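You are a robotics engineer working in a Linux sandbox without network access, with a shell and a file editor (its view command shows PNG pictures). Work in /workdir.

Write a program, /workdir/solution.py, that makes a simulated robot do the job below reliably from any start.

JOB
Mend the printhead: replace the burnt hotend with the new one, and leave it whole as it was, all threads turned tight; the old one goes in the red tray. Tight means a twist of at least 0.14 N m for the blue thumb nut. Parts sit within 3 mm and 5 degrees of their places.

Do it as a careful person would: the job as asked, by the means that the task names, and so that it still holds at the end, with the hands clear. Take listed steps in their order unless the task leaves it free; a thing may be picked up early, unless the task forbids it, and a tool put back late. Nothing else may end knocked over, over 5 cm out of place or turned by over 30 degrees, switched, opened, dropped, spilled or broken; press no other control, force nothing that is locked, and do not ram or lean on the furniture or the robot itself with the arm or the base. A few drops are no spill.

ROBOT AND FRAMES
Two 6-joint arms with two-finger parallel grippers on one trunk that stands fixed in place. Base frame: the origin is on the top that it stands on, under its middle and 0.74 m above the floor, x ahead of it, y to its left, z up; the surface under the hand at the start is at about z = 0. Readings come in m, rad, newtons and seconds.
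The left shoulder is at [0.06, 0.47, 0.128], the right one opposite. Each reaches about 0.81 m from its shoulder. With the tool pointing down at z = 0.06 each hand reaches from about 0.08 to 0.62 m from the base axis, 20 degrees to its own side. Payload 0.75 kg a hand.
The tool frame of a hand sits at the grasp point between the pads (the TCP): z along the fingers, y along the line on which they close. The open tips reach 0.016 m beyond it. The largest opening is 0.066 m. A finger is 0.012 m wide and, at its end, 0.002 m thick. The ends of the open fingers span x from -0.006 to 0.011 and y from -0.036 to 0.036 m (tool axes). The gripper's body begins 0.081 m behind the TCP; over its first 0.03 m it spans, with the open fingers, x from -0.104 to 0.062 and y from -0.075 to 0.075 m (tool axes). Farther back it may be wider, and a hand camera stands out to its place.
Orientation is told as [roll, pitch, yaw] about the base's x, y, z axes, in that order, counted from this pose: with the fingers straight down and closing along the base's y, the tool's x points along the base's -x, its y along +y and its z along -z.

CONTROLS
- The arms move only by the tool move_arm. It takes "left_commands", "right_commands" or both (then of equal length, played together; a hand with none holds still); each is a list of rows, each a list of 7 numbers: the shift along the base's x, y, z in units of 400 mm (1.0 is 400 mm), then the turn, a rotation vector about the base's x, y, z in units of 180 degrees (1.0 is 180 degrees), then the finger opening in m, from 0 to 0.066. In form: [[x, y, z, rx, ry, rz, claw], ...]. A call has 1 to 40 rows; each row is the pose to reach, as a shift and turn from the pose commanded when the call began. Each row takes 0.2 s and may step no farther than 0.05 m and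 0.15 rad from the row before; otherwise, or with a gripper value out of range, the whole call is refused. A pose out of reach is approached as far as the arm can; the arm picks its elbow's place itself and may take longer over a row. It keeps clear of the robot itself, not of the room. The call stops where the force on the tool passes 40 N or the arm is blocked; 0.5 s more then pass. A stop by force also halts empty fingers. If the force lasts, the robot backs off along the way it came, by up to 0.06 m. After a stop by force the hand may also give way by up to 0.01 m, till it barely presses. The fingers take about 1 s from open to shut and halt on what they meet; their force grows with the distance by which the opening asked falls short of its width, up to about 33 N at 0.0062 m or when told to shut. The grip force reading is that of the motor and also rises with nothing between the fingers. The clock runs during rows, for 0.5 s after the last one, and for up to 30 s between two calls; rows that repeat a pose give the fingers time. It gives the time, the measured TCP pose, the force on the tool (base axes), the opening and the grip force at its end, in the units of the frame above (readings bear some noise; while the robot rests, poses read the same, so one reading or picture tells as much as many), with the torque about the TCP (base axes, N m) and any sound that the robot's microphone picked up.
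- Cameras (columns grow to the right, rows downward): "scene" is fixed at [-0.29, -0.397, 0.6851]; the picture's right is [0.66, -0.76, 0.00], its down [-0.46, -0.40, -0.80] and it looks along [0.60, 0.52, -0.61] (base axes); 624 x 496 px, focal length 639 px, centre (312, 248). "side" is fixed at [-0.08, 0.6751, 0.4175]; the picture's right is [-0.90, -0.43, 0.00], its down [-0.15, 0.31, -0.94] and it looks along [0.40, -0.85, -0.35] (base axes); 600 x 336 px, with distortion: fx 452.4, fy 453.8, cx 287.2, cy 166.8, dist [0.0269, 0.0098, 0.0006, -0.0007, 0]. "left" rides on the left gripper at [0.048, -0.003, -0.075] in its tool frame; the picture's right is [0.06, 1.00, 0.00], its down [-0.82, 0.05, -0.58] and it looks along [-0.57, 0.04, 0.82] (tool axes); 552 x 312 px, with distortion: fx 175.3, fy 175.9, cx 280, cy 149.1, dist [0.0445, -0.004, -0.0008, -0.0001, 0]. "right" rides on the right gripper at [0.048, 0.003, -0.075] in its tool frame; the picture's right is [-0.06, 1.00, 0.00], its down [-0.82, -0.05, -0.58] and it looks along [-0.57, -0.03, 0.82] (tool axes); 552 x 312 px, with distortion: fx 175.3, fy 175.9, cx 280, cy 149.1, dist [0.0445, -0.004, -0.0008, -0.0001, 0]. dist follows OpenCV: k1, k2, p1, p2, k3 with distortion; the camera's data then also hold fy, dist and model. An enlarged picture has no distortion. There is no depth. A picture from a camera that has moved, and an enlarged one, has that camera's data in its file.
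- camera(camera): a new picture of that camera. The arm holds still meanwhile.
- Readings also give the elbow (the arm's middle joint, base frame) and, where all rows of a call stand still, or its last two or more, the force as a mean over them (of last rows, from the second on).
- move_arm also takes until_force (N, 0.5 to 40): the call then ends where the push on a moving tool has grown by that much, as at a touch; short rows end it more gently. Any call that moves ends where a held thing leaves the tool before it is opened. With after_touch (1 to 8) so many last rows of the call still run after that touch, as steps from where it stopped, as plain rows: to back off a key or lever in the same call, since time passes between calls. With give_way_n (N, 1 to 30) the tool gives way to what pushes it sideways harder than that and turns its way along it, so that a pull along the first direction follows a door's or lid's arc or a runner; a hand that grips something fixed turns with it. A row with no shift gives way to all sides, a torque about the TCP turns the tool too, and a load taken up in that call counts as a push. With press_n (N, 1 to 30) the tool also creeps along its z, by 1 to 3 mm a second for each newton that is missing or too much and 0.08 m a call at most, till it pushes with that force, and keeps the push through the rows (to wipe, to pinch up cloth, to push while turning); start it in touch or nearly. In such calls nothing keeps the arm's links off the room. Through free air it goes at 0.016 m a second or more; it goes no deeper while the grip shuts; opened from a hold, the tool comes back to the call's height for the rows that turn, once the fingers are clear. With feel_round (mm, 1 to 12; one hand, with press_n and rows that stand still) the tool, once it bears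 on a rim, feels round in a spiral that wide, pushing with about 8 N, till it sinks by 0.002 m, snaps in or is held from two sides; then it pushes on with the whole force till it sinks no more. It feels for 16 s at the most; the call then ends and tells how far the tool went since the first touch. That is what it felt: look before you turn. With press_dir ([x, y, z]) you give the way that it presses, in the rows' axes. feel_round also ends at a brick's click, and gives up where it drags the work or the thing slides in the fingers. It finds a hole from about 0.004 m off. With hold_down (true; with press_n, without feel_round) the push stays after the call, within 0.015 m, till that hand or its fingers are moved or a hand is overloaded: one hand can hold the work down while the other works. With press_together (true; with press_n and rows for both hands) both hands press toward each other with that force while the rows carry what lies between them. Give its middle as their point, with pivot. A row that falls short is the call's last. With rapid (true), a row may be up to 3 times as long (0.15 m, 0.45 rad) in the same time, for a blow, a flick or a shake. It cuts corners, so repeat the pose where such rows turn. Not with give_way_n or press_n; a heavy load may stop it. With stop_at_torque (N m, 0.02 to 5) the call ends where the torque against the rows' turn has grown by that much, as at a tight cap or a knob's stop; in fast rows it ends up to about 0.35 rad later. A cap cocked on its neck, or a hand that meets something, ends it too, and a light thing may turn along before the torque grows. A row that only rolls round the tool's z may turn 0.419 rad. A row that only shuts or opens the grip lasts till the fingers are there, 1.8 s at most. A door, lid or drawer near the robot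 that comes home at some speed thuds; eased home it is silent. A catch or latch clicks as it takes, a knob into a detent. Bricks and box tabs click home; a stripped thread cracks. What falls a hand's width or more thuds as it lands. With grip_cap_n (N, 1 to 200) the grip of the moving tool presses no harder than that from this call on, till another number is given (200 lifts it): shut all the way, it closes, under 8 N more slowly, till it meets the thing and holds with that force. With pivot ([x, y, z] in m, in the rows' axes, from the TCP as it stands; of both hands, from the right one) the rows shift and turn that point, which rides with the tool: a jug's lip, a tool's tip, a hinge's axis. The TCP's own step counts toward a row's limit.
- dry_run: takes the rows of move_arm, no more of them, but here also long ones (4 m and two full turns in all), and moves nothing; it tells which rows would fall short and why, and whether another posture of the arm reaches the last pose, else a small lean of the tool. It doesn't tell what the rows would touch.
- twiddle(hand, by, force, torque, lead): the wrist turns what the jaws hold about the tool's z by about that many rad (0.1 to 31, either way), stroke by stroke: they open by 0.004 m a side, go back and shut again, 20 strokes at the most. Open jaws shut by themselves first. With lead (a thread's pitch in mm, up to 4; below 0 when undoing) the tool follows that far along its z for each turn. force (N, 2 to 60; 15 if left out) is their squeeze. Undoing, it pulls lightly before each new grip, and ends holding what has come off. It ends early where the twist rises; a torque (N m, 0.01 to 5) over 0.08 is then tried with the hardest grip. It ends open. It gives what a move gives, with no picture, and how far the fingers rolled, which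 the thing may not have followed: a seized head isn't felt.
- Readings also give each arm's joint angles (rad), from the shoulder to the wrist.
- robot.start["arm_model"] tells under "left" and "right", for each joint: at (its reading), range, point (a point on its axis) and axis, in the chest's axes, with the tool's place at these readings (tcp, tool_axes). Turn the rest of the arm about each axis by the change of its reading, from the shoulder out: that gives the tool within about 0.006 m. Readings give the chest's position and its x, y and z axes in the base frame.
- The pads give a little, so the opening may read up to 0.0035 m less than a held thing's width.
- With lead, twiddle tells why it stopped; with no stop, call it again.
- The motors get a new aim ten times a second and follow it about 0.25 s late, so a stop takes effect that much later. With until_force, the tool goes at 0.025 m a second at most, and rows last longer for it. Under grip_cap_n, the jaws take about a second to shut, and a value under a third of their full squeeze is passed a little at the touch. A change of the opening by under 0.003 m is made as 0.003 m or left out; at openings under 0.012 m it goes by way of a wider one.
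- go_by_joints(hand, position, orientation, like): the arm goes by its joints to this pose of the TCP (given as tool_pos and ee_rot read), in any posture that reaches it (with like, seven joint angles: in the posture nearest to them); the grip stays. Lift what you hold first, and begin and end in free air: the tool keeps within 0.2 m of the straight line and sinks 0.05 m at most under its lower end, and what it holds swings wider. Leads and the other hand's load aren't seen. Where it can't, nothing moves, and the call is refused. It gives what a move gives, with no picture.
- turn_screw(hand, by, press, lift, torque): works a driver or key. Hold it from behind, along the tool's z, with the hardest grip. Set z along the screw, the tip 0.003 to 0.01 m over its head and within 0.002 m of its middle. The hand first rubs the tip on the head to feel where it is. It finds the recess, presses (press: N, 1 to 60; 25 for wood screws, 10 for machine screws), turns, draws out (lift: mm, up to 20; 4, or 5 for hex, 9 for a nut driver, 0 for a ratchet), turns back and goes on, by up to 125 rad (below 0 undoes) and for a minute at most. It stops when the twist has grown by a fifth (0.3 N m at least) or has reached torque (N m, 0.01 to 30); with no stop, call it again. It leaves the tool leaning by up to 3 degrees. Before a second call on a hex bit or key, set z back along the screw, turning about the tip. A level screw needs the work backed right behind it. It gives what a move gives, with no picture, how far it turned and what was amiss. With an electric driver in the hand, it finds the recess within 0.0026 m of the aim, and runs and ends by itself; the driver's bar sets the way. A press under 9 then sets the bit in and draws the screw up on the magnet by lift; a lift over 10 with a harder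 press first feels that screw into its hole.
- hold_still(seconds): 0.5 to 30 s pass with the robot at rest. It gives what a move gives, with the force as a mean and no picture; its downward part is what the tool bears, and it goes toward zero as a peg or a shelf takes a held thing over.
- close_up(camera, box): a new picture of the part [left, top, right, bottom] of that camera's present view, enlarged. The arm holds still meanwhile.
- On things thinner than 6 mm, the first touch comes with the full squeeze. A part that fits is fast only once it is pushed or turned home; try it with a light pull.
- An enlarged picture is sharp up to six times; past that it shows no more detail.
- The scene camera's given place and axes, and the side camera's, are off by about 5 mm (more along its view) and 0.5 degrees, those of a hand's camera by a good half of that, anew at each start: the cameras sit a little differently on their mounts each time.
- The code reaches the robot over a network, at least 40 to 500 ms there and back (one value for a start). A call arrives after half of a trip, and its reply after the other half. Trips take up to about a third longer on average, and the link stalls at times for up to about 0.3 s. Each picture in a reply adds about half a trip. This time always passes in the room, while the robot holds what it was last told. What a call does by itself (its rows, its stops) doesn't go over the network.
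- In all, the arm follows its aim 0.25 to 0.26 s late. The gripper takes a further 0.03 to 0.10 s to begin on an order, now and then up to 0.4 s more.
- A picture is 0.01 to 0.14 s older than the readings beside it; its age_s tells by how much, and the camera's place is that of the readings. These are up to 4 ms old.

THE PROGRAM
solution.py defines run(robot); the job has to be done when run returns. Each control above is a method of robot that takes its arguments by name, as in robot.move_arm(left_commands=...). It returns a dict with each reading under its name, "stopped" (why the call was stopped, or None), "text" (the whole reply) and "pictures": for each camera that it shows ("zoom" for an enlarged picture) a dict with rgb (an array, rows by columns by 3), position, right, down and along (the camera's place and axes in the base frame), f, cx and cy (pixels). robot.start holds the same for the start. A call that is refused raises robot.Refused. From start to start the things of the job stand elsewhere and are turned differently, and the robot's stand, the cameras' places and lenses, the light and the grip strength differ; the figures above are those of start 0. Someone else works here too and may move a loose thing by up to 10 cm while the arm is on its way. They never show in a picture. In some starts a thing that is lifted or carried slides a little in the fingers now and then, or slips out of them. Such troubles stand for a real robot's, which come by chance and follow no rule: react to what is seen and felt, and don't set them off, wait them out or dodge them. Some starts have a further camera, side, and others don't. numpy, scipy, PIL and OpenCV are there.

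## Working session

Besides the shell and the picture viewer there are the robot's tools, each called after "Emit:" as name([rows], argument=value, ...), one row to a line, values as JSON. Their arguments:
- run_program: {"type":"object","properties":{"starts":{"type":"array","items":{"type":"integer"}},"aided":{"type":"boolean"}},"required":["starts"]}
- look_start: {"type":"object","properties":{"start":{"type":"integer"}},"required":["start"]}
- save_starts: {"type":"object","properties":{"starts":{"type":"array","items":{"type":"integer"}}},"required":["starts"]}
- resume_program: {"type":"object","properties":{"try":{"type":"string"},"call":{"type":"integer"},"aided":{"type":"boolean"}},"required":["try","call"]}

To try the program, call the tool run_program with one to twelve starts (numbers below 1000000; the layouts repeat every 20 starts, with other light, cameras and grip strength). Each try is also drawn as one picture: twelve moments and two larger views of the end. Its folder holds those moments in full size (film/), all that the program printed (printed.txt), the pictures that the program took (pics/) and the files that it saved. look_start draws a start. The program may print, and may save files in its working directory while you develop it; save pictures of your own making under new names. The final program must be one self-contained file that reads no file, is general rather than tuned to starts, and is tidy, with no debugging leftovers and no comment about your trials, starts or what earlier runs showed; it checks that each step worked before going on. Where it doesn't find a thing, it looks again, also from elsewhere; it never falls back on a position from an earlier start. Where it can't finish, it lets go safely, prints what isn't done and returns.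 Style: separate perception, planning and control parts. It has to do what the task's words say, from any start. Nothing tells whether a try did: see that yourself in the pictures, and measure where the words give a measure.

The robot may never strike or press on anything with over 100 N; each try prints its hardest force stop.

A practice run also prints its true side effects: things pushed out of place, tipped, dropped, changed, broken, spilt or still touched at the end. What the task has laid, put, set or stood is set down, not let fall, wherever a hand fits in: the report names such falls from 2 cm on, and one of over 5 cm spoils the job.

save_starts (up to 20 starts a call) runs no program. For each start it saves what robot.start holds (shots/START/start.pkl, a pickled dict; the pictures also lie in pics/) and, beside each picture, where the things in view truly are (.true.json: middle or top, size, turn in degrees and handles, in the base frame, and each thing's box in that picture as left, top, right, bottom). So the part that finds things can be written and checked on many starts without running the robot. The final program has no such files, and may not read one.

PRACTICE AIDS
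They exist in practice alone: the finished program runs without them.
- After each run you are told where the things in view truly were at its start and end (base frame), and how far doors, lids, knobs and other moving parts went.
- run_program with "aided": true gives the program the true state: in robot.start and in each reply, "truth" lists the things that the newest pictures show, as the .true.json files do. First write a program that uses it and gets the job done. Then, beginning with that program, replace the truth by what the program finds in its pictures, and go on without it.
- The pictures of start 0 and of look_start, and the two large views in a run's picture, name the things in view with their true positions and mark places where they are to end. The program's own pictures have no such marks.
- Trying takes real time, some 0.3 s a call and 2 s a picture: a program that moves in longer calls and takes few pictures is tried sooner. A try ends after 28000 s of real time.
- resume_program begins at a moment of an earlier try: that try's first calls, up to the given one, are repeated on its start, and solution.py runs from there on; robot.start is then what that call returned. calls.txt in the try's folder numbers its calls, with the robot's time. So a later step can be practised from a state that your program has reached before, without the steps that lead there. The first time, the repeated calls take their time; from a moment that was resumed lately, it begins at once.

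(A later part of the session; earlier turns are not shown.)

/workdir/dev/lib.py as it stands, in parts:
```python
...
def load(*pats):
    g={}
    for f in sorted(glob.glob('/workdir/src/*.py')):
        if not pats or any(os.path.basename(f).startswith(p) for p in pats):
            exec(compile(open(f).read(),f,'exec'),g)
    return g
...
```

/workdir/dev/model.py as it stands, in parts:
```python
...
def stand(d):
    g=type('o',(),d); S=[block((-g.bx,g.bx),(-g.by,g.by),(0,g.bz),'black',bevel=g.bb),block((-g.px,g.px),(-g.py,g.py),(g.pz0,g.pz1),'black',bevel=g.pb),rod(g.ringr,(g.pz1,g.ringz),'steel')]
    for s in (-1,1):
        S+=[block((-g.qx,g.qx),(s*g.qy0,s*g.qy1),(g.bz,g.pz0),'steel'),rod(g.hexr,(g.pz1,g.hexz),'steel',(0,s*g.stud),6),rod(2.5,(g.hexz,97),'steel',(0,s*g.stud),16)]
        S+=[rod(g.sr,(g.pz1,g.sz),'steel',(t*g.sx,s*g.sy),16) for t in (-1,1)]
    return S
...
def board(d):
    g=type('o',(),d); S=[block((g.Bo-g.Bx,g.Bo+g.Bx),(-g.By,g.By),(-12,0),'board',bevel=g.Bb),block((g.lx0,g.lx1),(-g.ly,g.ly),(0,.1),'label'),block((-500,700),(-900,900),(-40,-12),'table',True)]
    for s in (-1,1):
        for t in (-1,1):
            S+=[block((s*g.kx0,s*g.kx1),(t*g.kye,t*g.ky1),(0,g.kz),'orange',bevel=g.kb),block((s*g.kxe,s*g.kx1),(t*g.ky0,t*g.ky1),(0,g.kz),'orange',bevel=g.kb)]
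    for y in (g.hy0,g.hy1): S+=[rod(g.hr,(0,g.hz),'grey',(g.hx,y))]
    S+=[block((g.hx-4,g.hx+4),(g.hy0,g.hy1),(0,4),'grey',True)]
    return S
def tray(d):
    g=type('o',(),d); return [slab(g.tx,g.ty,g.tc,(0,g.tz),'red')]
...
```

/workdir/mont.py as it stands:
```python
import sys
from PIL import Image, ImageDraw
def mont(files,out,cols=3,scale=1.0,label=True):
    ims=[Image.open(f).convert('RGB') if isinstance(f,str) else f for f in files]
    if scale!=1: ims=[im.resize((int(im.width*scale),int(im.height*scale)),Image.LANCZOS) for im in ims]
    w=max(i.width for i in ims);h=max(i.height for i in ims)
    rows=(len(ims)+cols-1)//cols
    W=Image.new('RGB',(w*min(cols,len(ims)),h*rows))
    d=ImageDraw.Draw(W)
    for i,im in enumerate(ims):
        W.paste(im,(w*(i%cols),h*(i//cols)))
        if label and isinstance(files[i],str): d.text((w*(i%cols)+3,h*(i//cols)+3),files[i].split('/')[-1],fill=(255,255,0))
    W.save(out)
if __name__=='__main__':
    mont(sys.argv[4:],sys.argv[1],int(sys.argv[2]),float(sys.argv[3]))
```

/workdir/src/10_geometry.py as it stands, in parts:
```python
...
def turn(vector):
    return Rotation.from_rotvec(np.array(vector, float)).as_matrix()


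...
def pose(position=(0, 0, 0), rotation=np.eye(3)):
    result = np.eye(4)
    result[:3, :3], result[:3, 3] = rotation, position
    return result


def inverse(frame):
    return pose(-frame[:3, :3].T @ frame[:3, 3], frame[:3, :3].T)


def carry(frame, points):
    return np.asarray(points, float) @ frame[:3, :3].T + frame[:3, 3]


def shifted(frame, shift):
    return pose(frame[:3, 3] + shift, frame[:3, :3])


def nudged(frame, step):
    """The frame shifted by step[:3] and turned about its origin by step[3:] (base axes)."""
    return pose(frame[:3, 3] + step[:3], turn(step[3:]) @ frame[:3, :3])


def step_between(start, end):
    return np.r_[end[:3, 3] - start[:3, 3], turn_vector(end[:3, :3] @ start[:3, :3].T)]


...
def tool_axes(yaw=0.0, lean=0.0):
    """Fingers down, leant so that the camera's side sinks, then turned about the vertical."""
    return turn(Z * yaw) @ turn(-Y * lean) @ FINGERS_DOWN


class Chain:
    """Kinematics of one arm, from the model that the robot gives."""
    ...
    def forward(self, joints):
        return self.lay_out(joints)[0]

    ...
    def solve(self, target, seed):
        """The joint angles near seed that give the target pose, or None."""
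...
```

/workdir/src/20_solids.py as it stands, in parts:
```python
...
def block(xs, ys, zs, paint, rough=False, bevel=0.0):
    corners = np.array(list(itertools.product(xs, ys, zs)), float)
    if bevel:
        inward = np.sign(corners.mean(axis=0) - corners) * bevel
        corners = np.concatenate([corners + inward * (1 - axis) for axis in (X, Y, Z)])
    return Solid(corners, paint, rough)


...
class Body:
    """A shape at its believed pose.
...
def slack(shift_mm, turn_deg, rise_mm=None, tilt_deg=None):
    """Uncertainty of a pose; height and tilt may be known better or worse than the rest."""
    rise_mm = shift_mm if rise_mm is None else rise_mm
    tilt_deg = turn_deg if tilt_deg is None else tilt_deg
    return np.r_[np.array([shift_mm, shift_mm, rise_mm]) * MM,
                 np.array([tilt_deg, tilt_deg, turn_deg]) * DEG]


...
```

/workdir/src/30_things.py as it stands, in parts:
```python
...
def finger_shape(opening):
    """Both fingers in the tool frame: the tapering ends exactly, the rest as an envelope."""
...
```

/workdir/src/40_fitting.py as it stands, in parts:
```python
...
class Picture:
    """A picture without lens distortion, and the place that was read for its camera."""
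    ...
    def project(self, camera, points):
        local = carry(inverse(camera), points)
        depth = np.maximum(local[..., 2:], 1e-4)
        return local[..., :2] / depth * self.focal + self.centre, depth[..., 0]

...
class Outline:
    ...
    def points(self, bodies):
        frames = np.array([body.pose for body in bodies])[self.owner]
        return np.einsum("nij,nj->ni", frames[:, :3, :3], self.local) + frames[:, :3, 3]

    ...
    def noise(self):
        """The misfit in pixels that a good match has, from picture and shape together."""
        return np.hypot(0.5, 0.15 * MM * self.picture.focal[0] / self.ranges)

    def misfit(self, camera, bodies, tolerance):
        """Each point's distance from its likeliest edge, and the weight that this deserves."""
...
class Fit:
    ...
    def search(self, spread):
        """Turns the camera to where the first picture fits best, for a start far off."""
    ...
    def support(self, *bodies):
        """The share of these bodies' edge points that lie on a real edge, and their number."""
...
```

```bash
cd /workdir; cat solution.py; cat dev/t4.py dev/t5.py dev/t6.py; ls runs; cat shots/0/pics/*scene.true.json | head -80; ls shots/0 shots/0/pics
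```

```text
import sys; sys.path.insert(0,'/workdir/dev')
from simple import *
def run(robot):
    robot=lib.Log(robot); tags=[]
    try: main(robot,tags)
    finally: robot.save(tags)
def main(robot,tags):
    th={t['name']:t for t in robot.start['truth']}
    P=np.array(th['printhead']['centre']); P[2]=0
    L,R=SArm(robot,'left'),SArm(robot,'right')
    R.go(pose([0.22,-0.40,0.25],tool_axes()),False); L.go(pose([0.22,0.40,0.25],tool_axes()),False)
    def rec(tag,A,pics): tags.append((tag,A.h if A else None,A.last if A else None,pics))
    ps=robot.camera(camera='scene')['pictures']['scene']
    rec('scene',None,[zoom(robot,'scene',ps,P+[0,0,0.05],0.3),zoom(robot,'scene',ps,P+[0,0,0.06],0.085)])
    def shots(tag,A,items):
        p=robot.camera(camera=A.h)['pictures'][A.h]
        rec(tag,A,[p]+[zoom(robot,A.h,p,Q,rad) for Q,rad in items])
    tip=lambda A: carry(A.T,[0,0,0.008])
    for A,s in ((L,1),(R,-1)):
        A.go(pose(P+[0,s*0.1,0.19],tool_axes()),False)
        for yaw in (0,60,-60,-120):
            A.go(pose(P+[0,s*0.038,0.145],tool_axes(s*yaw*DEG))); shots('roll',A,[(P+[0,s*0.02,0.07],0.06)])
        A.go(pose(P+[-0.01,s*0.14,0.15],tool_axes()),False)
        A.go(pose(P+[-0.01,s*0.14,0.12],tool_axes()))
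        for w in (0.066,0.045,0.026,0.012):
            A.grip(w,2); shots('finger',A,[(tip(A),0.026)])
        for yaw,w in ((0,0.066),(-50,0.03),(-100,0.066),(45,0.03)):
            A.w=w; A.go(pose(P+[-0.01,s*0.15,0.13],tool_axes(s*yaw*DEG))); shots('out_hand',A,[(tip(A),0.026)])
            rec('out',A,[zoom(robot,'scene',ps,carry(A.T,[0,0,-0.08]),0.13), zoom(robot,'scene',ps,carry(A.T,[0,0,-0.02]),0.04)])
        A.w=0.066; A.go(pose([0.22,s*0.40,0.25],tool_axes()),False)
import sys; sys.path.insert(0,'/workdir/dev'); sys.path.insert(0,'/workdir')
from ba import *; from mont import mont
from scipy.optimize import least_squares
out={}
for s in (20,28,18):
    log,tags=pickle.load(open(f'/workdir/runs/007_start{s}/log.pkl','rb'))
    P=[t for t in log[0][2]['truth'] if t['name']=='printhead'][0]['centre']; B=world(D2,P)
    for h in ('left','right'):
        Cs=[];Ts=[];Ms=[]
        for tag,hh,r,pics in tags:
            if hh!=h or tag not in('roll',): continue
            pics=[Picture(p) for p in pics]
            F=Fit(pics[:1],pics[0].read_pose,slack(10,3),B).search(0.12).run([0.012,0.006])
            F=Fit(pics,F.camera,slack(5,2),B).run([0.004,0.002,0.001])
            st=step_between(pics[0].read_pose,F.camera)
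            print(s,h,np.array(F.support(*B)),st[:3]/MM,st[3:]/DEG,'sd',F.spread[:3]/MM,F.spread[3:]/DEG)
            Cs.append(F.camera); Ts.append(pics[0].read_pose); Ms.append(inverse(toolpose(r,h))@pics[0].read_pose)
        M=pose(np.mean([m[:3,3] for m in Ms],0),Rotation.from_matrix([m[:3,:3] for m in Ms]).mean().as_matrix())
        Ts=[T@inverse(M) for T in Ts]; piv=pose(Ts[0][:3,3])
        def res(x):
            E=piv@nudged(np.eye(4),x[:6])@inverse(piv); M1=nudged(M,np.r_[x[6:8],0,x[8:10],0])
            return np.concatenate([step_between(E@T,C@inverse(M1))*np.r_[[1e3]*3,[200]*3] for T,C in zip(Ts,Cs)])
        o=least_squares(res,np.zeros(10)); x=o.x
        print('  M',M[:3,3]/MM,'dM',x[6:8]/MM,x[8:10]/DEG,'E',x[:3]/MM,x[3:6]/DEG,'\n',o.fun.reshape(-1,6)*np.r_[1,1,1,[1/200/DEG]*3])
        out[s,h]=(M,x)
pickle.dump(out,open('/workdir/dev/roll.pkl','wb'))
import sys; sys.path.insert(0,'/workdir/dev'); sys.path.insert(0,'/workdir')
from ba import *; from mont import mont
roll=pickle.load(open('/workdir/dev/roll.pkl','rb'))
D=dict(a=6,b=-6,yi=0,yo=1.5,a2=18,b2=-22,yi2=1.5,yo2=20,sym=0,zf=16)
def fingers(d,w):
    g=type('o',(),d); S=[]
    for s in (-1,1):
        S.append(Solid([(x,s*(w/2+y)+g.sym,z) for xs,ys,z in (((g.a,),(g.yi,g.yo),16),((g.b,),(g.yi,g.yo),g.zf),((g.a2,g.b2),(g.yi2,g.yo2),-30)) for x in xs for y in ys],'finger'))
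    return S
groups=[];mk={}
for s in (20,28,18):
    log,tags=pickle.load(open(f'/workdir/runs/007_start{s}/log.pkl','rb'))
    for h in ('left','right'):
        M,x=roll[s,h]; M1=nudged(M,np.r_[x[6:8],0,x[8:10],0]); cid=len(groups)
        for tag,hh,r,pics in tags:
            if hh!=h or tag!='finger': continue
            w=r[h+'_width']/MM; k=f'{s}{h}{w}'; mk[k]=(lambda d,w=w:fingers(d,w))
            b=Body('f',mk[k](D),np.eye(4)); b.kind=k
            bg=Body('bg',[block((-900,900),(-900,900),(100,110),'board',True)],np.eye(4))
            groups.append(dict(pics=[Picture(pics[1])],camera=M1,cslack=np.r_[0.15*MM,0.15*MM,3*MM,0.08*DEG,0.08*DEG,0.4*DEG],bodies=[b,bg],camid=cid,M=M1,w=w))
D=bundle(D,mk,groups,[k for k in D if k!='zf'],[0.008,0.006,0.004,0.002,0.001,0.001],sig=5)
for g in groups[::4]:
    st=step_between(g['M'],g['camera']); print(st[:3]/MM,st[3:]/DEG,g['camera'][:3,3]/MM)
print([round(g['w'],1) for g in groups],[round(g['F'].support(g['bodies'][0])[0],2) for g in groups])
# free refit of each picture
for g in groups:
    F=Fit(g['pics'],g['camera'],slack(3,0.3),g['bodies']).run([0.002,0.001]); st=step_between(g['camera'],F.camera); print(round(g['w']),st[:3]/MM,st[3:]/DEG,F.spread[:3]/MM)
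mont([overlay(g['pics'][0],g['camera'],g['bodies']) for g in groups[8:12]],'/workdir/view/a.png',2)
import sys; sys.path.insert(0,'/workdir/dev'); sys.path.insert(0,'/workdir')
from ba import *; from mont import mont
G=lib.load('10','20','30'); roll=pickle.load(open('/workdir/dev/roll.pkl','rb'))
ims=[]
for s,h,dz,sel in ((28,'left',1.97,(0,1,2,3)),(18,'right',0.17,(0,1,2,3))):
    log,tags=pickle.load(open(f'/workdir/runs/007_start{s}/log.pkl','rb'))
    P=[t for t in log[0][2]['truth'] if t['name']=='printhead'][0]['centre']; B=world(D2,P)
    pics=[Picture(p) for p in tags[0][3]]; F=Fit(pics[:1],pics[0].read_pose,slack(5,0.6),B).run([0.02,0.01]); sc=Fit(pics,F.camera,slack(5,0.6),B).run([0.004,0.002]).camera
    M,x=roll[s,h]; M1=nudged(M,np.r_[x[6:8],dz*MM,x[8:10],0])
    for tag,hh,r,pics in tags:
        if hh!=h: continue
        if tag=='out_hand':
            p=Picture(pics[0]); F=Fit([p],p.read_pose,slack(10,3),B).search(0.12).run([0.012,0.006,0.003,0.002]); T=F.camera@inverse(M1)
            st=step_between(toolpose(r,h),T); print(st[:3]/MM,st[3:]/DEG,F.spread[:3]/MM,F.spread[3:]/DEG)
        if tag=='out':
            p=Picture(pics[0]); im=np.clip((p.rgb/255.)**0.6*255,0,255).astype(np.uint8)
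            for S in G['GRIPPER']+G['finger_shape'](r[h+'_width']):
                uv,_=p.project(sc,carry(T,S.corners)); cv2.polylines(im,[cv2.convexHull(uv.round().astype(np.int32))],True,(0,255,0),1)
            ims.append(Image.fromarray(im).crop((60,0,564,496)))
mont(ims,'/workdir/view/a.png',4,0.9)
002_start4
003_start4
004_start4
004_start5
004_start6
005_start4
005_start5
006_start25
006_start4
007_start18
007_start20
007_start28
{"time_s": 0.0, "things": [{"name": "new hotend", "centre": [0.201, 0.133, 0.023], "size": [0.022, 0.022, 0.061], "yaw": 171.0, "tilt": 90, "foot_top_z": [0.012, 0.034], "box": [248, 289, 275, 315]}, {"name": "orange fan cover", "centre": [0.285, 0.02, 0.087], "size": [0.096, 0.054, 0.029], "yaw": -90.0, "tilt": 0, "foot_top_z": [0.073, 0.102], "box": [330, 256, 386, 295]}, {"name": "blue thumb nut", "centre": [0.285, 0.058, 0.108], "size": [0.02, 0.02, 0.013], "yaw": -90.0, "tilt": 0, "foot_top_z": [0.102, 0.115], "box": [330, 245, 344, 259]}, {"name": "blue thumb nut", "centre": [0.285, -0.018, 0.108], "size": [0.02, 0.02, 0.013], "yaw": -90.0, "tilt": 0, "foot_top_z": [0.102, 0.115], "box": [371, 267, 387, 282]}, {"name": "burnt hotend", "centre": [0.285, 0.02, 0.074], "size": [0.022, 0.022, 0.061], "yaw": -90.0, "tilt": 0, "foot_top_z": [0.044, 0.105], "box": [353, 264, 364, 289]}, {"name": "head scrap", "top": [0.27, -0.185, 0.016], "size": [0.114, 0.084], "yaw": -90.0}, {"name": "red tray", "centre": [0.27, -0.185, 0.024], "size": [0.12, 0.09, 0.024], "yaw": -90.0, "tilt": 0, "foot_top_z": [0.012, 0.036], "box": [414, 340, 526, 433]}, {"name": "printhead", "centre": [0.285, 0.02, 0.06], "size": [0.13, 0.09, 0.097], "yaw": -90.0, "tilt": 0, "foot_top_z": [0.012, 0.109], "box": [303, 264, 407, 349]}, {"name": "printhead kit board",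 "centre": [0.3, 0.02, 0.019], "size": [0.6, 0.22, 0.038], "yaw": -90.0, "tilt": 0, "foot_top_z": [0.0, 0.038], "box": [178, 205, 579, 476]}, {"name": "leaflet", "centre": [0.583, -0.059, 0.133], "size": [0.42, 0.193, 0.265], "yaw": -101.0, "tilt": 0, "foot_top_z": [0.0, 0.265], "box": [374, 59, 624, 345]}, {"name": "blue cloth", "centre": [0.314, 0.465, 0.023], "corners": [[0.237, 0.489, 0.001], [0.244, 0.376, 0.007], [0.404, 0.491, 0.044], [0.388, 0.533, 0.016]], "top_z": 0.069, "own_corners": [[0.237, 0.489, 0.001], [0.244, 0.376, 0.007], [0.391, 0.499, 0.001], [0.298, 0.526, 0.018]], "lies_open": 0.21, "box": [141, 147, 214, 234]}]}shots/0:
pics
start.pkl

shots/0/pics:
000_left.json
000_left.png
000_left.true.json
000_right.json
000_right.png
000_right.true.json
000_scene.json
000_scene.png
000_scene.true.json
000_side.json
000_side.png
000_side.true.json
```

View /workdir/start0/pics/000_scene.png

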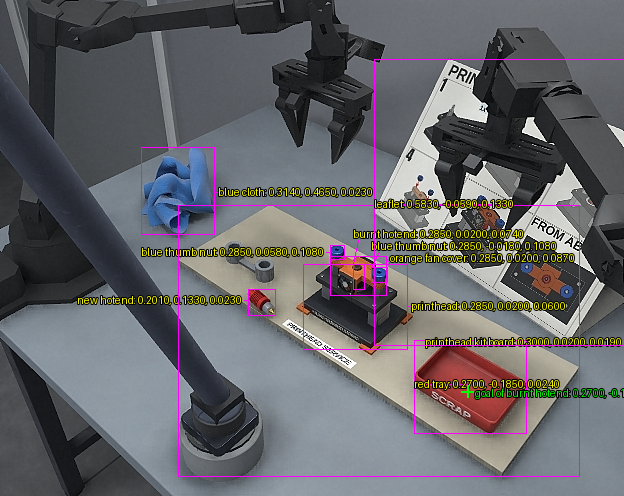

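View /workdir/start0/pics/000_right.png

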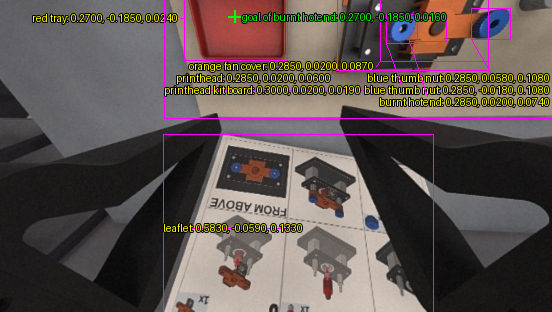

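```bash
cd /workdir; cat > build.py <<'EOF'
import glob,sys
text=''.join(open(f).read() for f in sorted(glob.glob('/workdir/src/*.py')))
open('/workdir/dev/job.py','w').write(text)
if 'final' in sys.argv: open('/workdir/solution.py','w').write(text)
compile(text,'job','exec'); print(len(text.splitlines()),'lines')
EOF
cat > src/50_bench.py <<'EOF'


# ======================================================================================
# Perception, part 2: what is believed about the bench, and looks that renew it
# ======================================================================================

class Bench:
    """The bodies in the room, starting from the printhead whole on its board."""

    def __init__(self, frame):
        self.table = Body("table", TABLE, frame)
        self.board = Body("board", BOARD, frame)
        self.stand = Body("printhead", STAND, frame, ON_STAND)
        self.cover = Body("fan cover", COVER, frame @ COVER_SEAT, ON_STAND)
        self.burnt = Body("burnt hotend", BURNT_HOTEND, frame @ HOTEND_SEAT, ON_STAND)
        self.nuts = [Body("thumb nut", NUT, frame @ NUT_SEATS[s], ON_STAND) for s in BOTH]
        self.tray = Body("tray", TRAY, frame, ON_BOARD)
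        self.new = Body("new hotend", NEW_HOTEND, frame, ON_BOARD)
        self.bodies = [self.table, self.board, self.stand, self.cover, self.burnt, *self.nuts, self.tray, self.new]


ON_STAND = slack(0.6, 0.6, 0.2, 0.1)
ON_BOARD = slack(3, 5, 0.1, 0.1)
IN_HAND = slack(1.5, 4)


class Eyes:
    def __init__(self, robot):
        self.robot = robot

    def shoot(self, camera):
        return Picture(self.robot.camera(camera=camera)["pictures"][camera])

    def enlarge(self, name, wide, camera, point, radius):
        """A close-up of the ball of that radius round the point."""
        middle, depth = wide.project(camera, point)
        height = np.clip(wide.focal[1] * radius / depth, wide.size[1] / 12, wide.size[1] / 2 - 1)
        half = height * wide.size / wide.size[1]
        middle = np.clip(middle, half, wide.size - half)
        box = [int(v) for v in np.r_[middle - half, middle + half]]
        return Picture(self.robot.close_up(camera=name, box=box)["pictures"]["zoom"])

    def calibrate(self, hand):
        """Finds where the camera sits on the hand, from its picture of the fingertips."""
        wide = self.shoot(hand.side)
        tips = self.enlarge(hand.side, wide, hand.mount, Z * FINGERTIP / 2, 0.026)
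        fingers = Body("tips", finger_shape(hand.width), np.eye(4))
        ground = Body("ground", [block((-900, 900), (-900, 900), (100, 110), "board", rough=True)], np.eye(4))
        fit = Fit([tips], hand.mount, slack(3, 0.3), [fingers, ground]).run([0.008, 0.004, 0.002, 0.001])
        hand.mount = fit.camera
        return fit.support(fingers)

    def look(self, hand, bench, spots):
        wide = self.shoot(hand.side)
        bodies = bench.bodies + [Body("fingers", finger_shape(hand.width), hand.tool, rides=True)]
        shift, tilt = hand.doubt()
        fit = Fit([wide], hand.tool @ hand.mount, slack(shift, tilt), bodies)
        if tilt > 1.5:
            fit.search(0.12).run([0.012])
        fit.run([0.006])
        fit.pictures += [self.enlarge(hand.side, wide, fit.camera, *spot) for spot in spots]
        fit.run([0.004, 0.002, 0.001])
        hand.correct(fit.camera @ inverse(hand.mount))
        return fit
EOF
cat > src/70_hand.py <<'EOF'


# ======================================================================================
# Control, part 1: one arm
# ======================================================================================

class Hand:
    """One arm with its gripper.

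    Its joints stick until the aim leads them by a dead band, and their readings are off by
    offsets that each look measures anew. Poses given to it and by it are the true ones.
    """

    DEAD_BAND = np.array([7, 11, 9, 3, 4, 7]) * 1e-3
    SHAKE = DEAD_BAND * [1, 1, -1, 1, 1, 1]

    def __init__(self, robot, side):
        self.robot, self.side = robot, side
        self.chain = Chain(robot.start, side)
        self.offsets, self.seen_at = np.zeros(6), None
        self.held = self.grasp = None
        self.opening = FULL_OPENING
        self.read(robot.start)
        self.aim = self.joints.copy()
        self.mount = inverse(self.tool) @ Picture(robot.start["pictures"][side]).read_pose

    def read(self, reply):
        side = self.side
        rotation = Rotation.from_euler("xyz", reply[f"{side}_ee_rot"]).as_matrix() @ FINGERS_DOWN
        angles = np.array(reply[f"{side}_joint angles"])[Chain.MOVING]
        solved = self.chain.solve(pose(reply[f"{side}_tool_pos"], rotation), angles)
        self.joints = angles if solved is None else solved
        self.width = reply[f"{side}_width"]
        self.force = np.array(reply[f"{side}_wrist_force"])
        self.torque = np.array(reply[f"{side}_torque"])
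        self.reply = reply
        if self.held:
            self.held.pose = self.tool @ self.grasp
        return reply

    @property
    def tool(self):
        return self.chain.forward(self.joints + self.offsets)

    def doubt(self):
        """How far off the believed pose may be, in mm and degrees."""
        if self.seen_at is None:
            return 12, 3
        moved = np.linalg.norm((self.joints - self.seen_at)[:5])
        return min(1 + 8 * moved, 12), min(0.4 + 2 * moved, 3)

    def correct(self, tool):
        """Takes in where a look found the tool and what it holds."""
        self.offsets = self.chain.solve(tool, self.joints + self.offsets) - self.joints
        self.seen_at = self.joints.copy()
        if self.held:
            self.grasp = inverse(tool) @ self.held.pose

    def take(self, body):
        self.held, self.grasp = body, inverse(self.tool) @ body.pose
        body.rides, body.slack = True, IN_HAND

    def let_go(self, leeway):
        self.held.rides, self.held.slack = False, leeway
        self.held = self.grasp = None

    def joints_along(self, targets, stride=0.03):
        """Joint readings along straight lines through the targets."""
        path, here, joints = [], self.tool, self.joints + self.offsets
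        for target in targets:
            step = step_between(here, target)
            count = int(max(np.linalg.norm(step[:3]) / stride, np.linalg.norm(step[3:]) / 0.11)) + 1
            for k in range(1, count + 1):
                joints = self.chain.solve(nudged(here, step * k / count), joints)
                path.append(joints - self.offsets)
            here = target
        return path

    def play(self, aims, **options):
        for first in range(0, len(aims), 40):
            start = self.chain.forward(self.aim)
            steps = [step_between(start, self.chain.forward(aim)) for aim in aims[first:first + 40]]
            rows = [[*map(float, step[:3] / 0.4), *map(float, step[3:] / np.pi), float(self.opening)] for step in steps]
            reply = self.read(self.robot.move_arm(**{f"{self.side}_commands": rows}, **options))
            if reply["stopped"]:
                self.aim = self.joints.copy()
                return reply["stopped"]
            self.aim = np.array(aims[first:first + 40][-1])

    def shaken(self, aim, strength=2.0, count=10, end=0.0):
        return [aim + self.SHAKE * size * (-1) ** k for k, size in enumerate(np.linspace(strength, end, count))] + [aim]

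    def travel(self, *targets, settle=True):
        path = self.joints_along(targets)
        stopped = self.play([self.joints] + path + (self.shaken(path[-1]) if settle else []))
        if settle:
            self.aim = self.joints.copy()
        return stopped

    def glide(self, target, stride=0.005, **options):
        """A short straight move in which the aim leads each joint by its dead band."""
        path = self.joints_along([target], stride)
        lead = self.DEAD_BAND * np.clip((path[-1] - self.joints) / 0.002, -1, 1)
        return self.play([joints + lead for joints in [self.joints] + path], **options)

    def grip(self, opening, rows=1, **options):
        self.opening = opening
        return self.play([self.aim] * rows, **options)
EOF
python3 build.py
cat > dev/h.py <<'EOF'
import sys,pickle,time,os; sys.path.insert(0,'/workdir/dev'); sys.path.insert(0,'/workdir')
import job; from job import *
from PIL import Image
np.set_printoptions(precision=2,suppress=True,linewidth=170)
CUR=None
def current(): return CUR
class Tap:
    def __init__(s,robot,start=None,n=0):
        global CUR; CUR=s
        s.r=robot; s.start=start or robot.start; s.Refused=robot.Refused; s.log=[]; s.n=n; s.truth={}; s.clock=0; s.note(robot.start)
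    def __reduce__(s): return (current,())
    def note(s,r):
        for t in r.get('truth',[]) or []:
            k=t['name']
            s.truth[k]=t
        s.lasttruth=r.get('truth'); s.clock=r.get('clock',s.clock)
    def __getattr__(s,n):
        f=getattr(s.r,n)
        def g(**k):
            s.n+=1; r=f(**k); s.note(r)
            s.log.append((s.n,n,k,{a:b for a,b in r.items() if a!='pictures'})); return r
        return g
    def save(s): pickle.dump(s.log,open('log.pkl','wb'))
    def checkpoint(s,name,state):
        pickle.dump((s.start,s.n,pickle.dumps(state)),open(f'cp_{name}.pkl','wb')); print(f'[cp {name} call {s.n} t {s.clock:.0f}]')
def restore(robot,path):
    start,n,blob=pickle.load(open(path,'rb')); t=Tap(robot,start,n); return t,pickle.loads(blob)
def truth_bench(start):
    th={t['name']:t for t in start['truth']}
    P=np.array(th['printhead']['centre']); P[2]=BOARD_THICKNESS
    b=Bench(pose(P)); c=np.array(th['red tray']['centre']); c[2]=BOARD_THICKNESS; b.tray.pose=pose(c)
    t=th.get('new hotend')
    if t: b.new.pose=pose(t['centre'],turn(Z*t['yaw']*DEG)@turn(X*t['tilt']*DEG))
    return b
def drawn(fit,k=-1,gamma=0.7):
    p=fit.pictures[k]; im=np.clip((p.rgb/255.)**gamma*255,0,255).astype(np.uint8)
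    for o in fit.outlines:
        if o.picture is p:
            gaps,_=o.misfit(fit.camera,fit.bodies,0); uv,_=p.project(fit.camera,o.points(fit.bodies))
            for q,g,n in zip(uv,gaps,o.noise()): cv2.circle(im,(int(round(q[0])),int(round(q[1]))),1,(0,255,0) if abs(g)<2.5*n else (255,0,255),-1)
    return Image.fromarray(im)
def err(a,b):
    s=step_between(a,b); return f'{s[:3]/MM} {s[3:]/DEG}'
def rel(bench,T):
    R=inverse(bench.stand.pose)@T; return f'{R[:3,3]/MM} z{R[:3,2]*57.3}'
EOF
cat > solution.py <<'EOF'
import sys; sys.path.insert(0,'/workdir/dev')
from h import *
def run(robot):
    robot=Tap(robot)
    try: main(robot)
    finally: robot.save()
def main(robot):
    b=truth_bench(robot.start); E=Eyes(robot); L,R=Hand(robot,'left'),Hand(robot,'right'); P=b.stand.position
    L.travel(pose([0.22,0.40,0.25],tool_axes()),settle=False)
    H=R; s=-1; nut=b.nuts[0]; n=[0]
    def look(tag,spots,want=None):
        before=H.tool; f=E.look(H,b,spots); n[0]+=1; drawn(f).save(f'm{n[0]:02d}_{tag}.png')
        print(tag,'belief err',err(before,H.tool),'| pos err',err(want,H.tool) if want is not None else '','sup %.2f'%f.support(*b.bodies)[0],'nut',rel(b,nut.pose),'stand',b.stand.position/MM)
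    H.travel(pose(P+[0.03,s*0.12,0.17],tool_axes()),settle=False)
    H.grip(0.045); print('cal',E.calibrate(H),H.mount[:3,3]/MM)
    look('far',[(P+[0,0,0.06],0.06)])
    def over(h): return pose(nut.position+Z*h,tool_axes())
    for k in range(2):
        T=over(0.04); H.travel(T); print('read err',err(T,H.tool)); look('hover',[(P+[0,0,0.06],0.06),(nut.position,0.02)],T)
    H.grip(0.034)
    robot.checkpoint('hover',(b,L,R))
    T=over(0.0125); H.glide(T); print('read err',err(T,H.tool),H.force); look('down',[(P+[0,0,0.06],0.06),(nut.position,0.02)],T)
    robot.checkpoint('down',(b,L,R))
    r=robot.twiddle(hand=H.side,by=-6.3,force=15,lead=-1.0,torque=0.5); H.read(r); print(r['text'])
    nut.slack=slack(1,1,5,1)
    look('turned',[(P+[0,0,0.06],0.06),(nut.position,0.02)],T)
    for k in range(4):
        r=robot.twiddle(hand=H.side,by=-6.3,force=15,lead=-1.0,torque=0.5); H.read(r); print(r['text'][:400],H.width,r['clock'])
        look('turned',[(P+[0,0,0.06],0.06),(nut.position,0.02)],T)
        if H.width<0.022: break
EOF
```

```text
752 lines
```

Emit:
run_program(starts=[0], aided=true)

```text
start 0: the program ran to its end; ended at 198 s after 32 calls; force stops 0; side effects: none; picture: runs/008_start0/film.png
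truly, at the start (base frame, m): new hotend middle [0.201, 0.133, 0.023], turned 171.0 degrees; orange fan cover middle [0.285, 0.02, 0.087], turned -90.0 degrees; blue thumb nut middle [0.285, 0.058, 0.108], turned -90.0 degrees; blue thumb nut middle [0.285, -0.018, 0.108], turned -90.0 degrees; burnt hotend middle [0.285, 0.02, 0.074], turned -90.0 degrees; head scrap top [0.27, -0.185, 0.016], turned -90.0 degrees; red tray middle [0.27, -0.185, 0.024], turned -90.0 degrees; printhead middle [0.285, 0.02, 0.06], turned -90.0 degrees; printhead kit board middle [0.3, 0.02, 0.019], turned -90.0 degrees; leaflet middle [0.583, -0.059, 0.133], turned -101.0 degrees; blue cloth middle [0.314, 0.465, 0.023], its own corners [[0.237, 0.489, 0.001], [0.244, 0.376, 0.007], [0.391, 0.499, 0.001], [0.298, 0.526, 0.018]], 21% lying open
truly, at the end (base frame, m): new hotend middle [0.204, 0.133, 0.023], turned 171.0 degrees; orange fan cover middle [0.285, 0.02, 0.088], turned -90.0 degrees; blue thumb nut middle [0.285, 0.058, 0.108], turned -90.0 degrees; blue thumb nut middle [0.285, -0.018, 0.11], turned 120.0 degrees; burnt hotend middle [0.285, 0.02, 0.074], turned -90.0 degrees; head scrap top [0.27, -0.185, 0.016], turned -90.0 degrees; printhead middle [0.285, 0.02, 0.06], turned -90.0 degrees; printhead kit board middle [0.3, 0.02, 0.019], turned -90.0 degrees; red tray middle [0.27, -0.185, 0.024], turned -90.0 degrees; blue cloth middle [0.314, 0.465, 0.023], its own corners [[0.237, 0.489, 0.001], [0.244, 0.376, 0.007], [0.391, 0.499, 0.001], [0.298, 0.526, 0.018]], 21% lying open; leaflet middle [0.583, -0.059, 0.133], turned -101.0 degrees
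hover call 16 t 18]
read err [-1.39 -0.88  0.4 ] [-0.1   0.05 -0.04] [0.7 0.2 2.1]
down belief err [ 0.48 -0.52 -0.02] [-0.04  0.13 -0.12] | pos err [-0.9  -1.4   0.38] [-0.13  0.18 -0.16] sup 0.76 nut [  0.02 -38.06  96.66] z[-0.06  0.01 57.3 ] stand [284.82  20.25  11.79]
[cp down call 20 t 21]
clock: 77.1
left_tool_pos: [0.216, 0.4018, 0.2554]
left_ee_rot: [-0.01, -0.005, -0.002]
left_wrist_force: [0.3, -0.1, -0.2]
left_torque: [-0.02, -0.03, 0.0]
left_width: 0.0661
left_grasp_force: 0.0
left_joint angles: [0.403, -0.625, 0.0, 2.032, 0.009, 1.726, 0.401]
left_elbow: [-0.0571, 0.52, 0.406]
right_tool_pos: [0.2803, -0.0101, 0.1236]
right_ee_rot: [0.038, 0.033, -2.101]
right_wrist_force: [2.9, 5.4, 3.4]
right_torque: [-0.1, 0.05, -0.28]
right_width: 0.0196
right_grasp_force: 16.4
right_joint angles: [1.14, 0.541, 0.0, 1.134, -0.044, 1.436, -3.037]
right_elbow: [0.1459, -0.2829, 0.355]
chest position: [0.0003, -0.0001, 0.128]
chest axes: [[1.0, 0.0, 0.0], [0.0, 1.0, 0.0], [0.0, 0.0, 1.0]]
fingers rolled: -5.725
strokes: 6
stopped: the arm has no room for the strokes
turned belief err [ 0.07 -0.1   0.09] [-0.04 -0.07  0.02] | pos err [-0.53 -1.16  0.37] [  -0.52   -0.93 -118.62] sup 0.79 nut [ -0.09 -37.9   97.62] z[-0.1   0.09 57.3 ] stand [285.    20.09  11.79]
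clock: 176.9
left_tool_pos: [0.2159, 0.4018, 0.2556]
left_ee_rot: [-0.012, -0.007, -0.002]
left_wrist_force: [-0.2, 0.1, -0.1]
left_mean force: [0.12, 0.04, -0.09]
left_torque: [-0.06, -0.01, -0.02]
left_width: 0.0661
left_grasp_force: 0.1
left_joint angles: [0.403, -0.627, 0.0, 2.032, 0.009, 1.726, 0.401]
left_elbow: [-0.0571, 0.52, 0.406]
right_tool_pos: [0.2915, -0.0093, 0.121]
right_ee_rot: [0 0.065 176.9
turned belief err [-0.22  0.07 -0.03] [0.16 0.07 0.02] | pos err [10.42 -0.56 -2.46] [   0.76   -1.61 -144.53] sup 0.72 nut [ -0.03 -38.04  98.35] z[-0.04  0.15 57.3 ] stand [284.94  20.09  11.76]
clock: 196.6
left_tool_pos: [0.2159, 0.4018, 0.2556]
left_ee_rot: [-0.012, -0.007, -0.002]
left_wrist_force: [0.2, 0.1, -0.9]
left_mean force: [-0.01, 0.2, 0.04]
left_torque: [0.06, -0.01, -0.01]
left_width: 0.0661
left_grasp_force: 0.0
left_joint angles: [0.403, -0.627, 0.0, 2.032, 0.009, 1.726, 0.401]
left_elbow: [-0.0571, 0.52, 0.406]
right_tool_pos: [0.2992, -0.0122, 0.1179]
right_ee_rot: [-0. 0.0 196.6
turned belief err [-0.49  0.24  0.02] [ 0.03 -0.13 -0.03] | pos err [17.55 -3.38 -5.69] [ -2.99   1.04 162.87] sup 0.82 nut [  0.3  -38.28  98.85] z[-0.12  0.14 57.3 ] stand [284.42  20.12  11.76]
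```

```bash
cd /workdir/runs/008_start0; head -8 printed.txt; cat calls.txt | tail -14 | cut -c1-200; python3 - <<'EOF'
import pickle
for n,name,k,r in pickle.load(open('log.pkl','rb')):
    if name=='twiddle': print(n,{a:b for a,b in r.items() if not a.startswith('left') and a not in('text','truth','chest position','chest axes','right_elbow')})
EOF
cd /workdir; python3 mont.py view/a.png 3 0.8 runs/008_start0/m0[1-7]*.png
```

```text
cal (np.float64(0.9815950920245399), 160) [ 44.95   2.73 -72.2 ]
far belief err [ 1.67 -7.29 -1.53] [-0.61  3.01  2.09] | pos err  sup 0.73 nut [  0.13 -38.16  96.54] z[-0.01 -0.02 57.3 ] stand [284.8   20.11  11.95]
read err [-1.38 -1.58 -4.16] [-0.57 -0.2  -0.18]
hover belief err [-0.29 -0.14  0.41] [-0.06 -0.03  0.  ] | pos err [-1.67 -1.72 -3.75] [-0.62 -0.23 -0.18] sup 0.79 nut [  0.06 -38.06  96.59] z[-0.01  0.   57.3 ] stand [284.88  20.23  11.88]
read err [ 0.72 -0.61 -0.13] [0.11 0.03 0.09]
hover belief err [-0.43  0.13 -0.1 ] [-0.03 -0.02 -0.02] | pos err [ 0.29 -0.48 -0.23] [0.09 0.   0.07] sup 0.77 nut [ -0.02 -38.11  96.61] z[-0.04  0.01 57.3 ] stand [284.87  20.26  11.85]
[cp hover call 16 t 18]
read err [-1.39 -0.88  0.4 ] [-0.1   0.05 -0.04] [0.7 0.2 2.1]
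19 21.3 s close_up
20 21.6 s close_up
21 77.1 s twiddle
22 77.3 s camera
23 77.6 s close_up
24 78.0 s close_up
25 176.9 s twiddle
26 177.2 s camera
27 177.5 s close_up
28 177.8 s close_up
29 196.6 s twiddle
30 196.8 s camera
31 197.2 s close_up
32 197.5 s close_up
21 {'stopped': 'the arm has no room for the strokes', 'clock': 77.1, 'right_tool_pos': [0.2803, -0.0101, 0.1236], 'right_ee_rot': [0.038, 0.033, -2.101], 'right_wrist_force': [2.9, 5.4, 3.4], 'right_torque': [-0.1, 0.05, -0.28], 'right_width': 0.0196, 'right_grasp_force': 16.4, 'right_joint angles': [1.14, 0.541, 0.0, 1.134, -0.044, 1.436, -3.037], 'fingers rolled': -5.725, 'strokes': 6}
25 {'stopped': None, 'clock': 176.9, 'right_tool_pos': [0.2915, -0.0093, 0.121], 'right_ee_rot': [0.033, 0.058, -2.553], 'right_wrist_force': [-1.5, -6.2, 1.6], 'right_mean force': [-0.99, -4.36, 1.37], 'right_torque': [-0.03, -0.04, 0.11], 'right_width': 0.065, 'right_grasp_force': 0.0, 'right_joint angles': [1.127, 0.562, 0.0, 1.11, -0.059, 1.436, -2.595], 'fingers rolled': -4.416, 'strokes': 6}
29 {'stopped': 'the grip shut on nothing', 'clock': 196.6, 'right_tool_pos': [0.2992, -0.0122, 0.1179], 'right_ee_rot': [-0.03, 0.077, 2.812], 'right_wrist_force': [-0.4, -1.0, 0.6], 'right_mean force': [-0.76, -0.61, 0.68], 'right_torque': [0.07, -0.04, -0.02], 'right_width': 0.0, 'right_grasp_force': 26.3, 'right_joint angles': [1.117, 0.562, 0.0, 1.119, -0.075, 1.421, -1.686], 'fingers rolled': 0.0, 'strokes': 0}
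```

View /workdir/view/a.png

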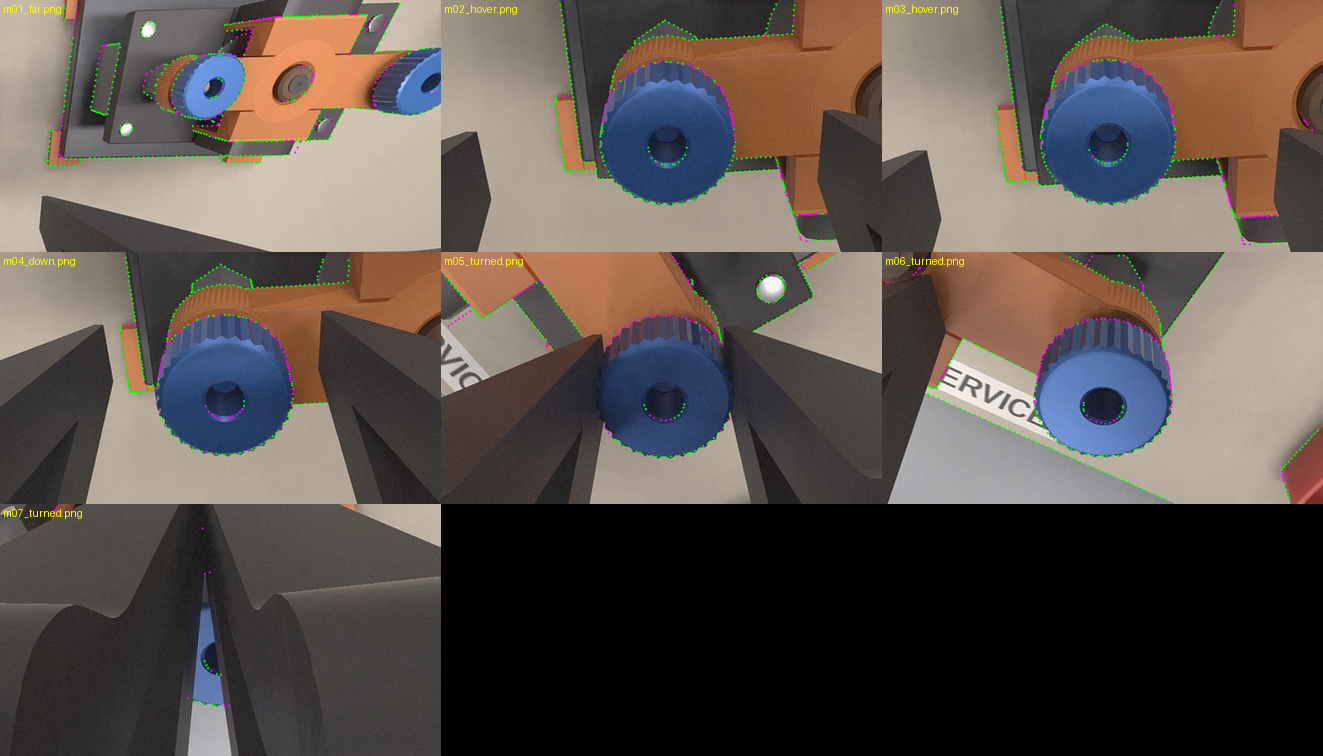

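```bash
cd /workdir
cat > solution.py <<'EOF'
import sys; sys.path.insert(0,'/workdir/dev')
from h import *
def run(robot):
    robot=Tap(robot)
    try: main(robot)
    finally: robot.save()
def main(robot):
    b=truth_bench(robot.start); E=Eyes(robot); L,R=Hand(robot,'left'),Hand(robot,'right'); P=b.stand.position
    L.travel(pose([0.22,0.40,0.25],tool_axes()),settle=False)
    H=R; s=-1; nut=b.nuts[0]; n=[0]
    def look(tag,spots,want=None):
        before=H.tool; f=E.look(H,b,spots); n[0]+=1; drawn(f).save(f'm{n[0]:02d}_{tag}.png')
        print(tag,'| nut in tool',carry(inverse(H.tool),nut.position)/MM,'sup %.2f'%f.support(*b.bodies)[0],'nut',rel(b,nut.pose),'stand',b.stand.position/MM)
    for Q in (P+[-0.03,s*0.2,0.12],P+[0.03,s*0.12,0.17]):
        T=pose(Q,tool_axes()); H.read(robot.go_by_joints(hand=H.side,position=list(Q),orientation=[0,0,0])); q=H.chain.solve(T,H.joints); print('gbj',err(T,H.tool),(H.joints-q)*1e3)
        H.aim=q; H.play(H.shaken(q)); print('dith',err(T,H.tool),(H.joints-q)*1e3)
    H.aim=H.joints.copy()
    H.grip(0.045); E.calibrate(H)
    look('far',[(P+[0,0,0.06],0.06)])
    def over(h): return pose(nut.position+Z*h,tool_axes())
    for k in range(2):
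        T=over(0.04); H.travel(T); look('hover',[(P+[0,0,0.06],0.06),(nut.position,0.02)],T)
    H.grip(0.030)
    T=over(0.0115); H.glide(T); print('read err',err(T,H.tool),H.force); look('down',[(P+[0,0,0.06],0.06),(nut.position,0.02)],T)
    H.aim=H.joints.copy() if False else H.aim
    robot.checkpoint('down',(b,L,R))
    def roll(to,**k):
        q=H.aim.copy(); m=int(abs(to-q[5])/0.4)+1
        st=H.play([np.r_[q[:5],a] for a in np.linspace(q[5],to,m+1)[1:]],**k)
        print('  roll',to,st,(H.joints-H.aim)*1e3,H.force,H.torque,'w %.1f'%(H.width/MM),H.reply['clock'],H.reply.get('sound'))
    nut.slack=slack(1,1,5,1)
    for k in range(8):
        roll(2.95); H.grip(0.0,grip_cap_n=20); roll(0); roll(-2.95); H.grip(0.030)
        look('turned',[(P+[0,0,0.06],0.06),(nut.position,0.02)],T)
        H.aim=H.chain.solve(shifted(H.chain.forward(H.aim),Z*0.001),H.aim)
    robot.checkpoint('off',(b,L,R))
EOF
```

```text
(no output)
```

Emit:
run_program(starts=[0], aided=true)

```text
start 0: the program ran to its end; ended at 131 s after 87 calls; force stops 0; side effects: head nut1 is still touched; picture: runs/009_start0/film.png
truly, at the start (base frame, m): new hotend middle [0.201, 0.133, 0.023], turned 171.0 degrees; orange fan cover middle [0.285, 0.02, 0.087], turned -90.0 degrees; blue thumb nut middle [0.285, 0.058, 0.108], turned -90.0 degrees; blue thumb nut middle [0.285, -0.018, 0.108], turned -90.0 degrees; burnt hotend middle [0.285, 0.02, 0.074], turned -90.0 degrees; head scrap top [0.27, -0.185, 0.016], turned -90.0 degrees; red tray middle [0.27, -0.185, 0.024], turned -90.0 degrees; printhead middle [0.285, 0.02, 0.06], turned -90.0 degrees; printhead kit board middle [0.3, 0.02, 0.019], turned -90.0 degrees; leaflet middle [0.583, -0.059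, 0.133], turned -101.0 degrees; blue cloth middle [0.314, 0.465, 0.023], its own corners [[0.237, 0.489, 0.001], [0.244, 0.376, 0.007], [0.391, 0.499, 0.001], [0.298, 0.526, 0.018]], 21% lying open
truly, at the end (base frame, m): new hotend middle [0.204, 0.133, 0.023], turned 171.0 degrees; orange fan cover middle [0.284, 0.021, 0.088], turned -90.0 degrees; blue thumb nut middle [0.284, 0.059, 0.108], turned -90.0 degrees; blue thumb nut middle [0.284, -0.017, 0.113], turned -5.0 degrees; burnt hotend middle [0.285, 0.021, 0.074], turned -90.0 degrees; head scrap top [0.27, -0.185, 0.016], turned -90.0 degrees; printhead middle [0.284, 0.021, 0.06], turned -90.0 degrees; printhead kit board middle [0.3, 0.02, 0.019], turned -90.0 degrees; red tray middle [0.27, -0.185, 0.024], turned -90.0 degrees; blue cloth middle [0.314, 0.465, 0.023], its own corners [[0.237, 0.489, 0.001], [0.244, 0.376, 0.007], [0.391, 0.499, 0.001], [0.298, 0.526, 0.018]], 21% lying open; leaflet middle [0.583, -0.059, 0.133], turned -101.0 degrees
02  0.04 -0.07] w 0.0 63.8 None
turned | nut in tool [-11.24 -28.08   9.05] sup 0.40 nut [  2.37 -37.26  96.56] z[-0.01  0.01 57.3 ] stand [283.28  19.59  11.87]
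  roll 2.95 None [-14.04   6.84  -6.06 -26.41  29.4   -5.76] [ 0.5 -6.5 -0.2] [-0.05 -0.04  0.11] w 29.7 70.2 None
  roll 0 None [ 1.61  7.72 -6.81 11.34 27.46  6.72] [-3.8 -8.  -2.7] [ 0.08 -0.06 -0.03] w 0.0 74.4 None
  roll -2.95 None [  7.88  20.46 -25.27 -10.4   37.18  17.61] [2.8 5.9 1.7] [-0.03  0.05 -0.04] w 0.0 76.8 None
turned | nut in tool [-10.83 -32.41   7.79] sup 0.73 nut [  0.72 -38.04  96.62] z[-0.06 -0.   57.3 ] stand [284.18  20.31  11.79]
  roll 2.95 None [-15.05   5.23   1.27 -25.95  25.98  -3.82] [-0.2 -8.3  0. ] [-0.09 -0.06  0.12] w 29.7 83.3 None
  roll 0 None [-1.18  5.53 -3.25 13.39 19.01  4.79] [-1.7 -6.3 -0.6] [ 0.03 -0.05 -0.05] w 0.0 87.3 None
  roll -2.95 None [ 10.32  19.21 -22.18 -13.92  30.22  23.76] [2.  3.8 1.4] [-0.01  0.02 -0.05] w 0.0 89.7 None
turned | nut in tool [ -9.73 -32.38   8.94] sup 0.75 nut [  0.58 -38.2   96.64] z[-0.08 -0.01 57.3 ] stand [284.21  20.45  11.77]
  roll 2.95 None [-14.92   8.65   2.6  -28.58  23.2    1.66] [-0.2 -9.2 -0.3] [-0.03  0.07  0.09] w 29.4 96.2 None
  roll 0 None [-1.22  9.88 -0.11 11.19  9.61  7.32] [0.7 1.  1. ] [ 0.08 -0.03 -0.06] w 0.0 100.5 None
  roll -2.95 None [  8.69  17.06 -14.97 -11.48  26.59  21.79] [2.8 3.5 0.8] [ 0.06  0.06 -0.07] w 0.0 102.8 None
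turned | nut in tool [ -9.31 -32.74   8.97] sup 0.75 nut [  0.6  -38.26  96.64] z[-0.09 -0.02 57.3 ] stand [284.15  20.5   11.76]
  roll 2.95 None [-16.23   9.64   4.86 -27.67  20.86  -1.85] [ 1.1 -6.6  0.1] [-0.05 -0.01  0.11] w 29.4 109.2 None
  roll 0 None [ 0.52  9.98  0.76 11.17 17.7   8.67] [-2.9 -6.7 -1.9] [ 0.08 -0.03 -0.08] w 0.0 113.3 None
  roll -2.95 None [  8.66  17.12 -15.01 -15.    29.37  22.  ] [-1.7 -2.7 -0.7] [ 0.06 -0.01 -0.05] w 0.0 115.7 None
turned | nut in tool [ -8.9  -32.6    9.93] sup 0.75 nut [  0.67 -38.38  96.64] z[-0.1  -0.02 57.3 ] stand [284.07  20.61  11.76]
  roll 2.95 None [-17.58  11.82   7.17 -28.28  19.3   -2.25] [ 0.3 -9.7 -1.7] [0.03 0.   0.11] w 29.4 122.2 None
  roll 0 None [ 0.1   8.75 13.58 11.02  6.18 10.57] [-2.3 -6.5 -0.7] [ 0.01 -0.07 -0.09] w 0.0 126.3 None
  roll -2.95 None [  7.55  19.02 -12.51 -13.75  21.67  22.93] [2.6 5.  1.7] [-0.05  0.09 -0.06] w 0.0 128.6 None
turned | nut in tool [ -8.23 -33.56   8.58] sup 0.75 nut [  0.78 -38.48  96.65] z[-0.11 -0.03 57.3 ] stand [283.96  20.69  11.75]
[cp off call 87 t 130]
```

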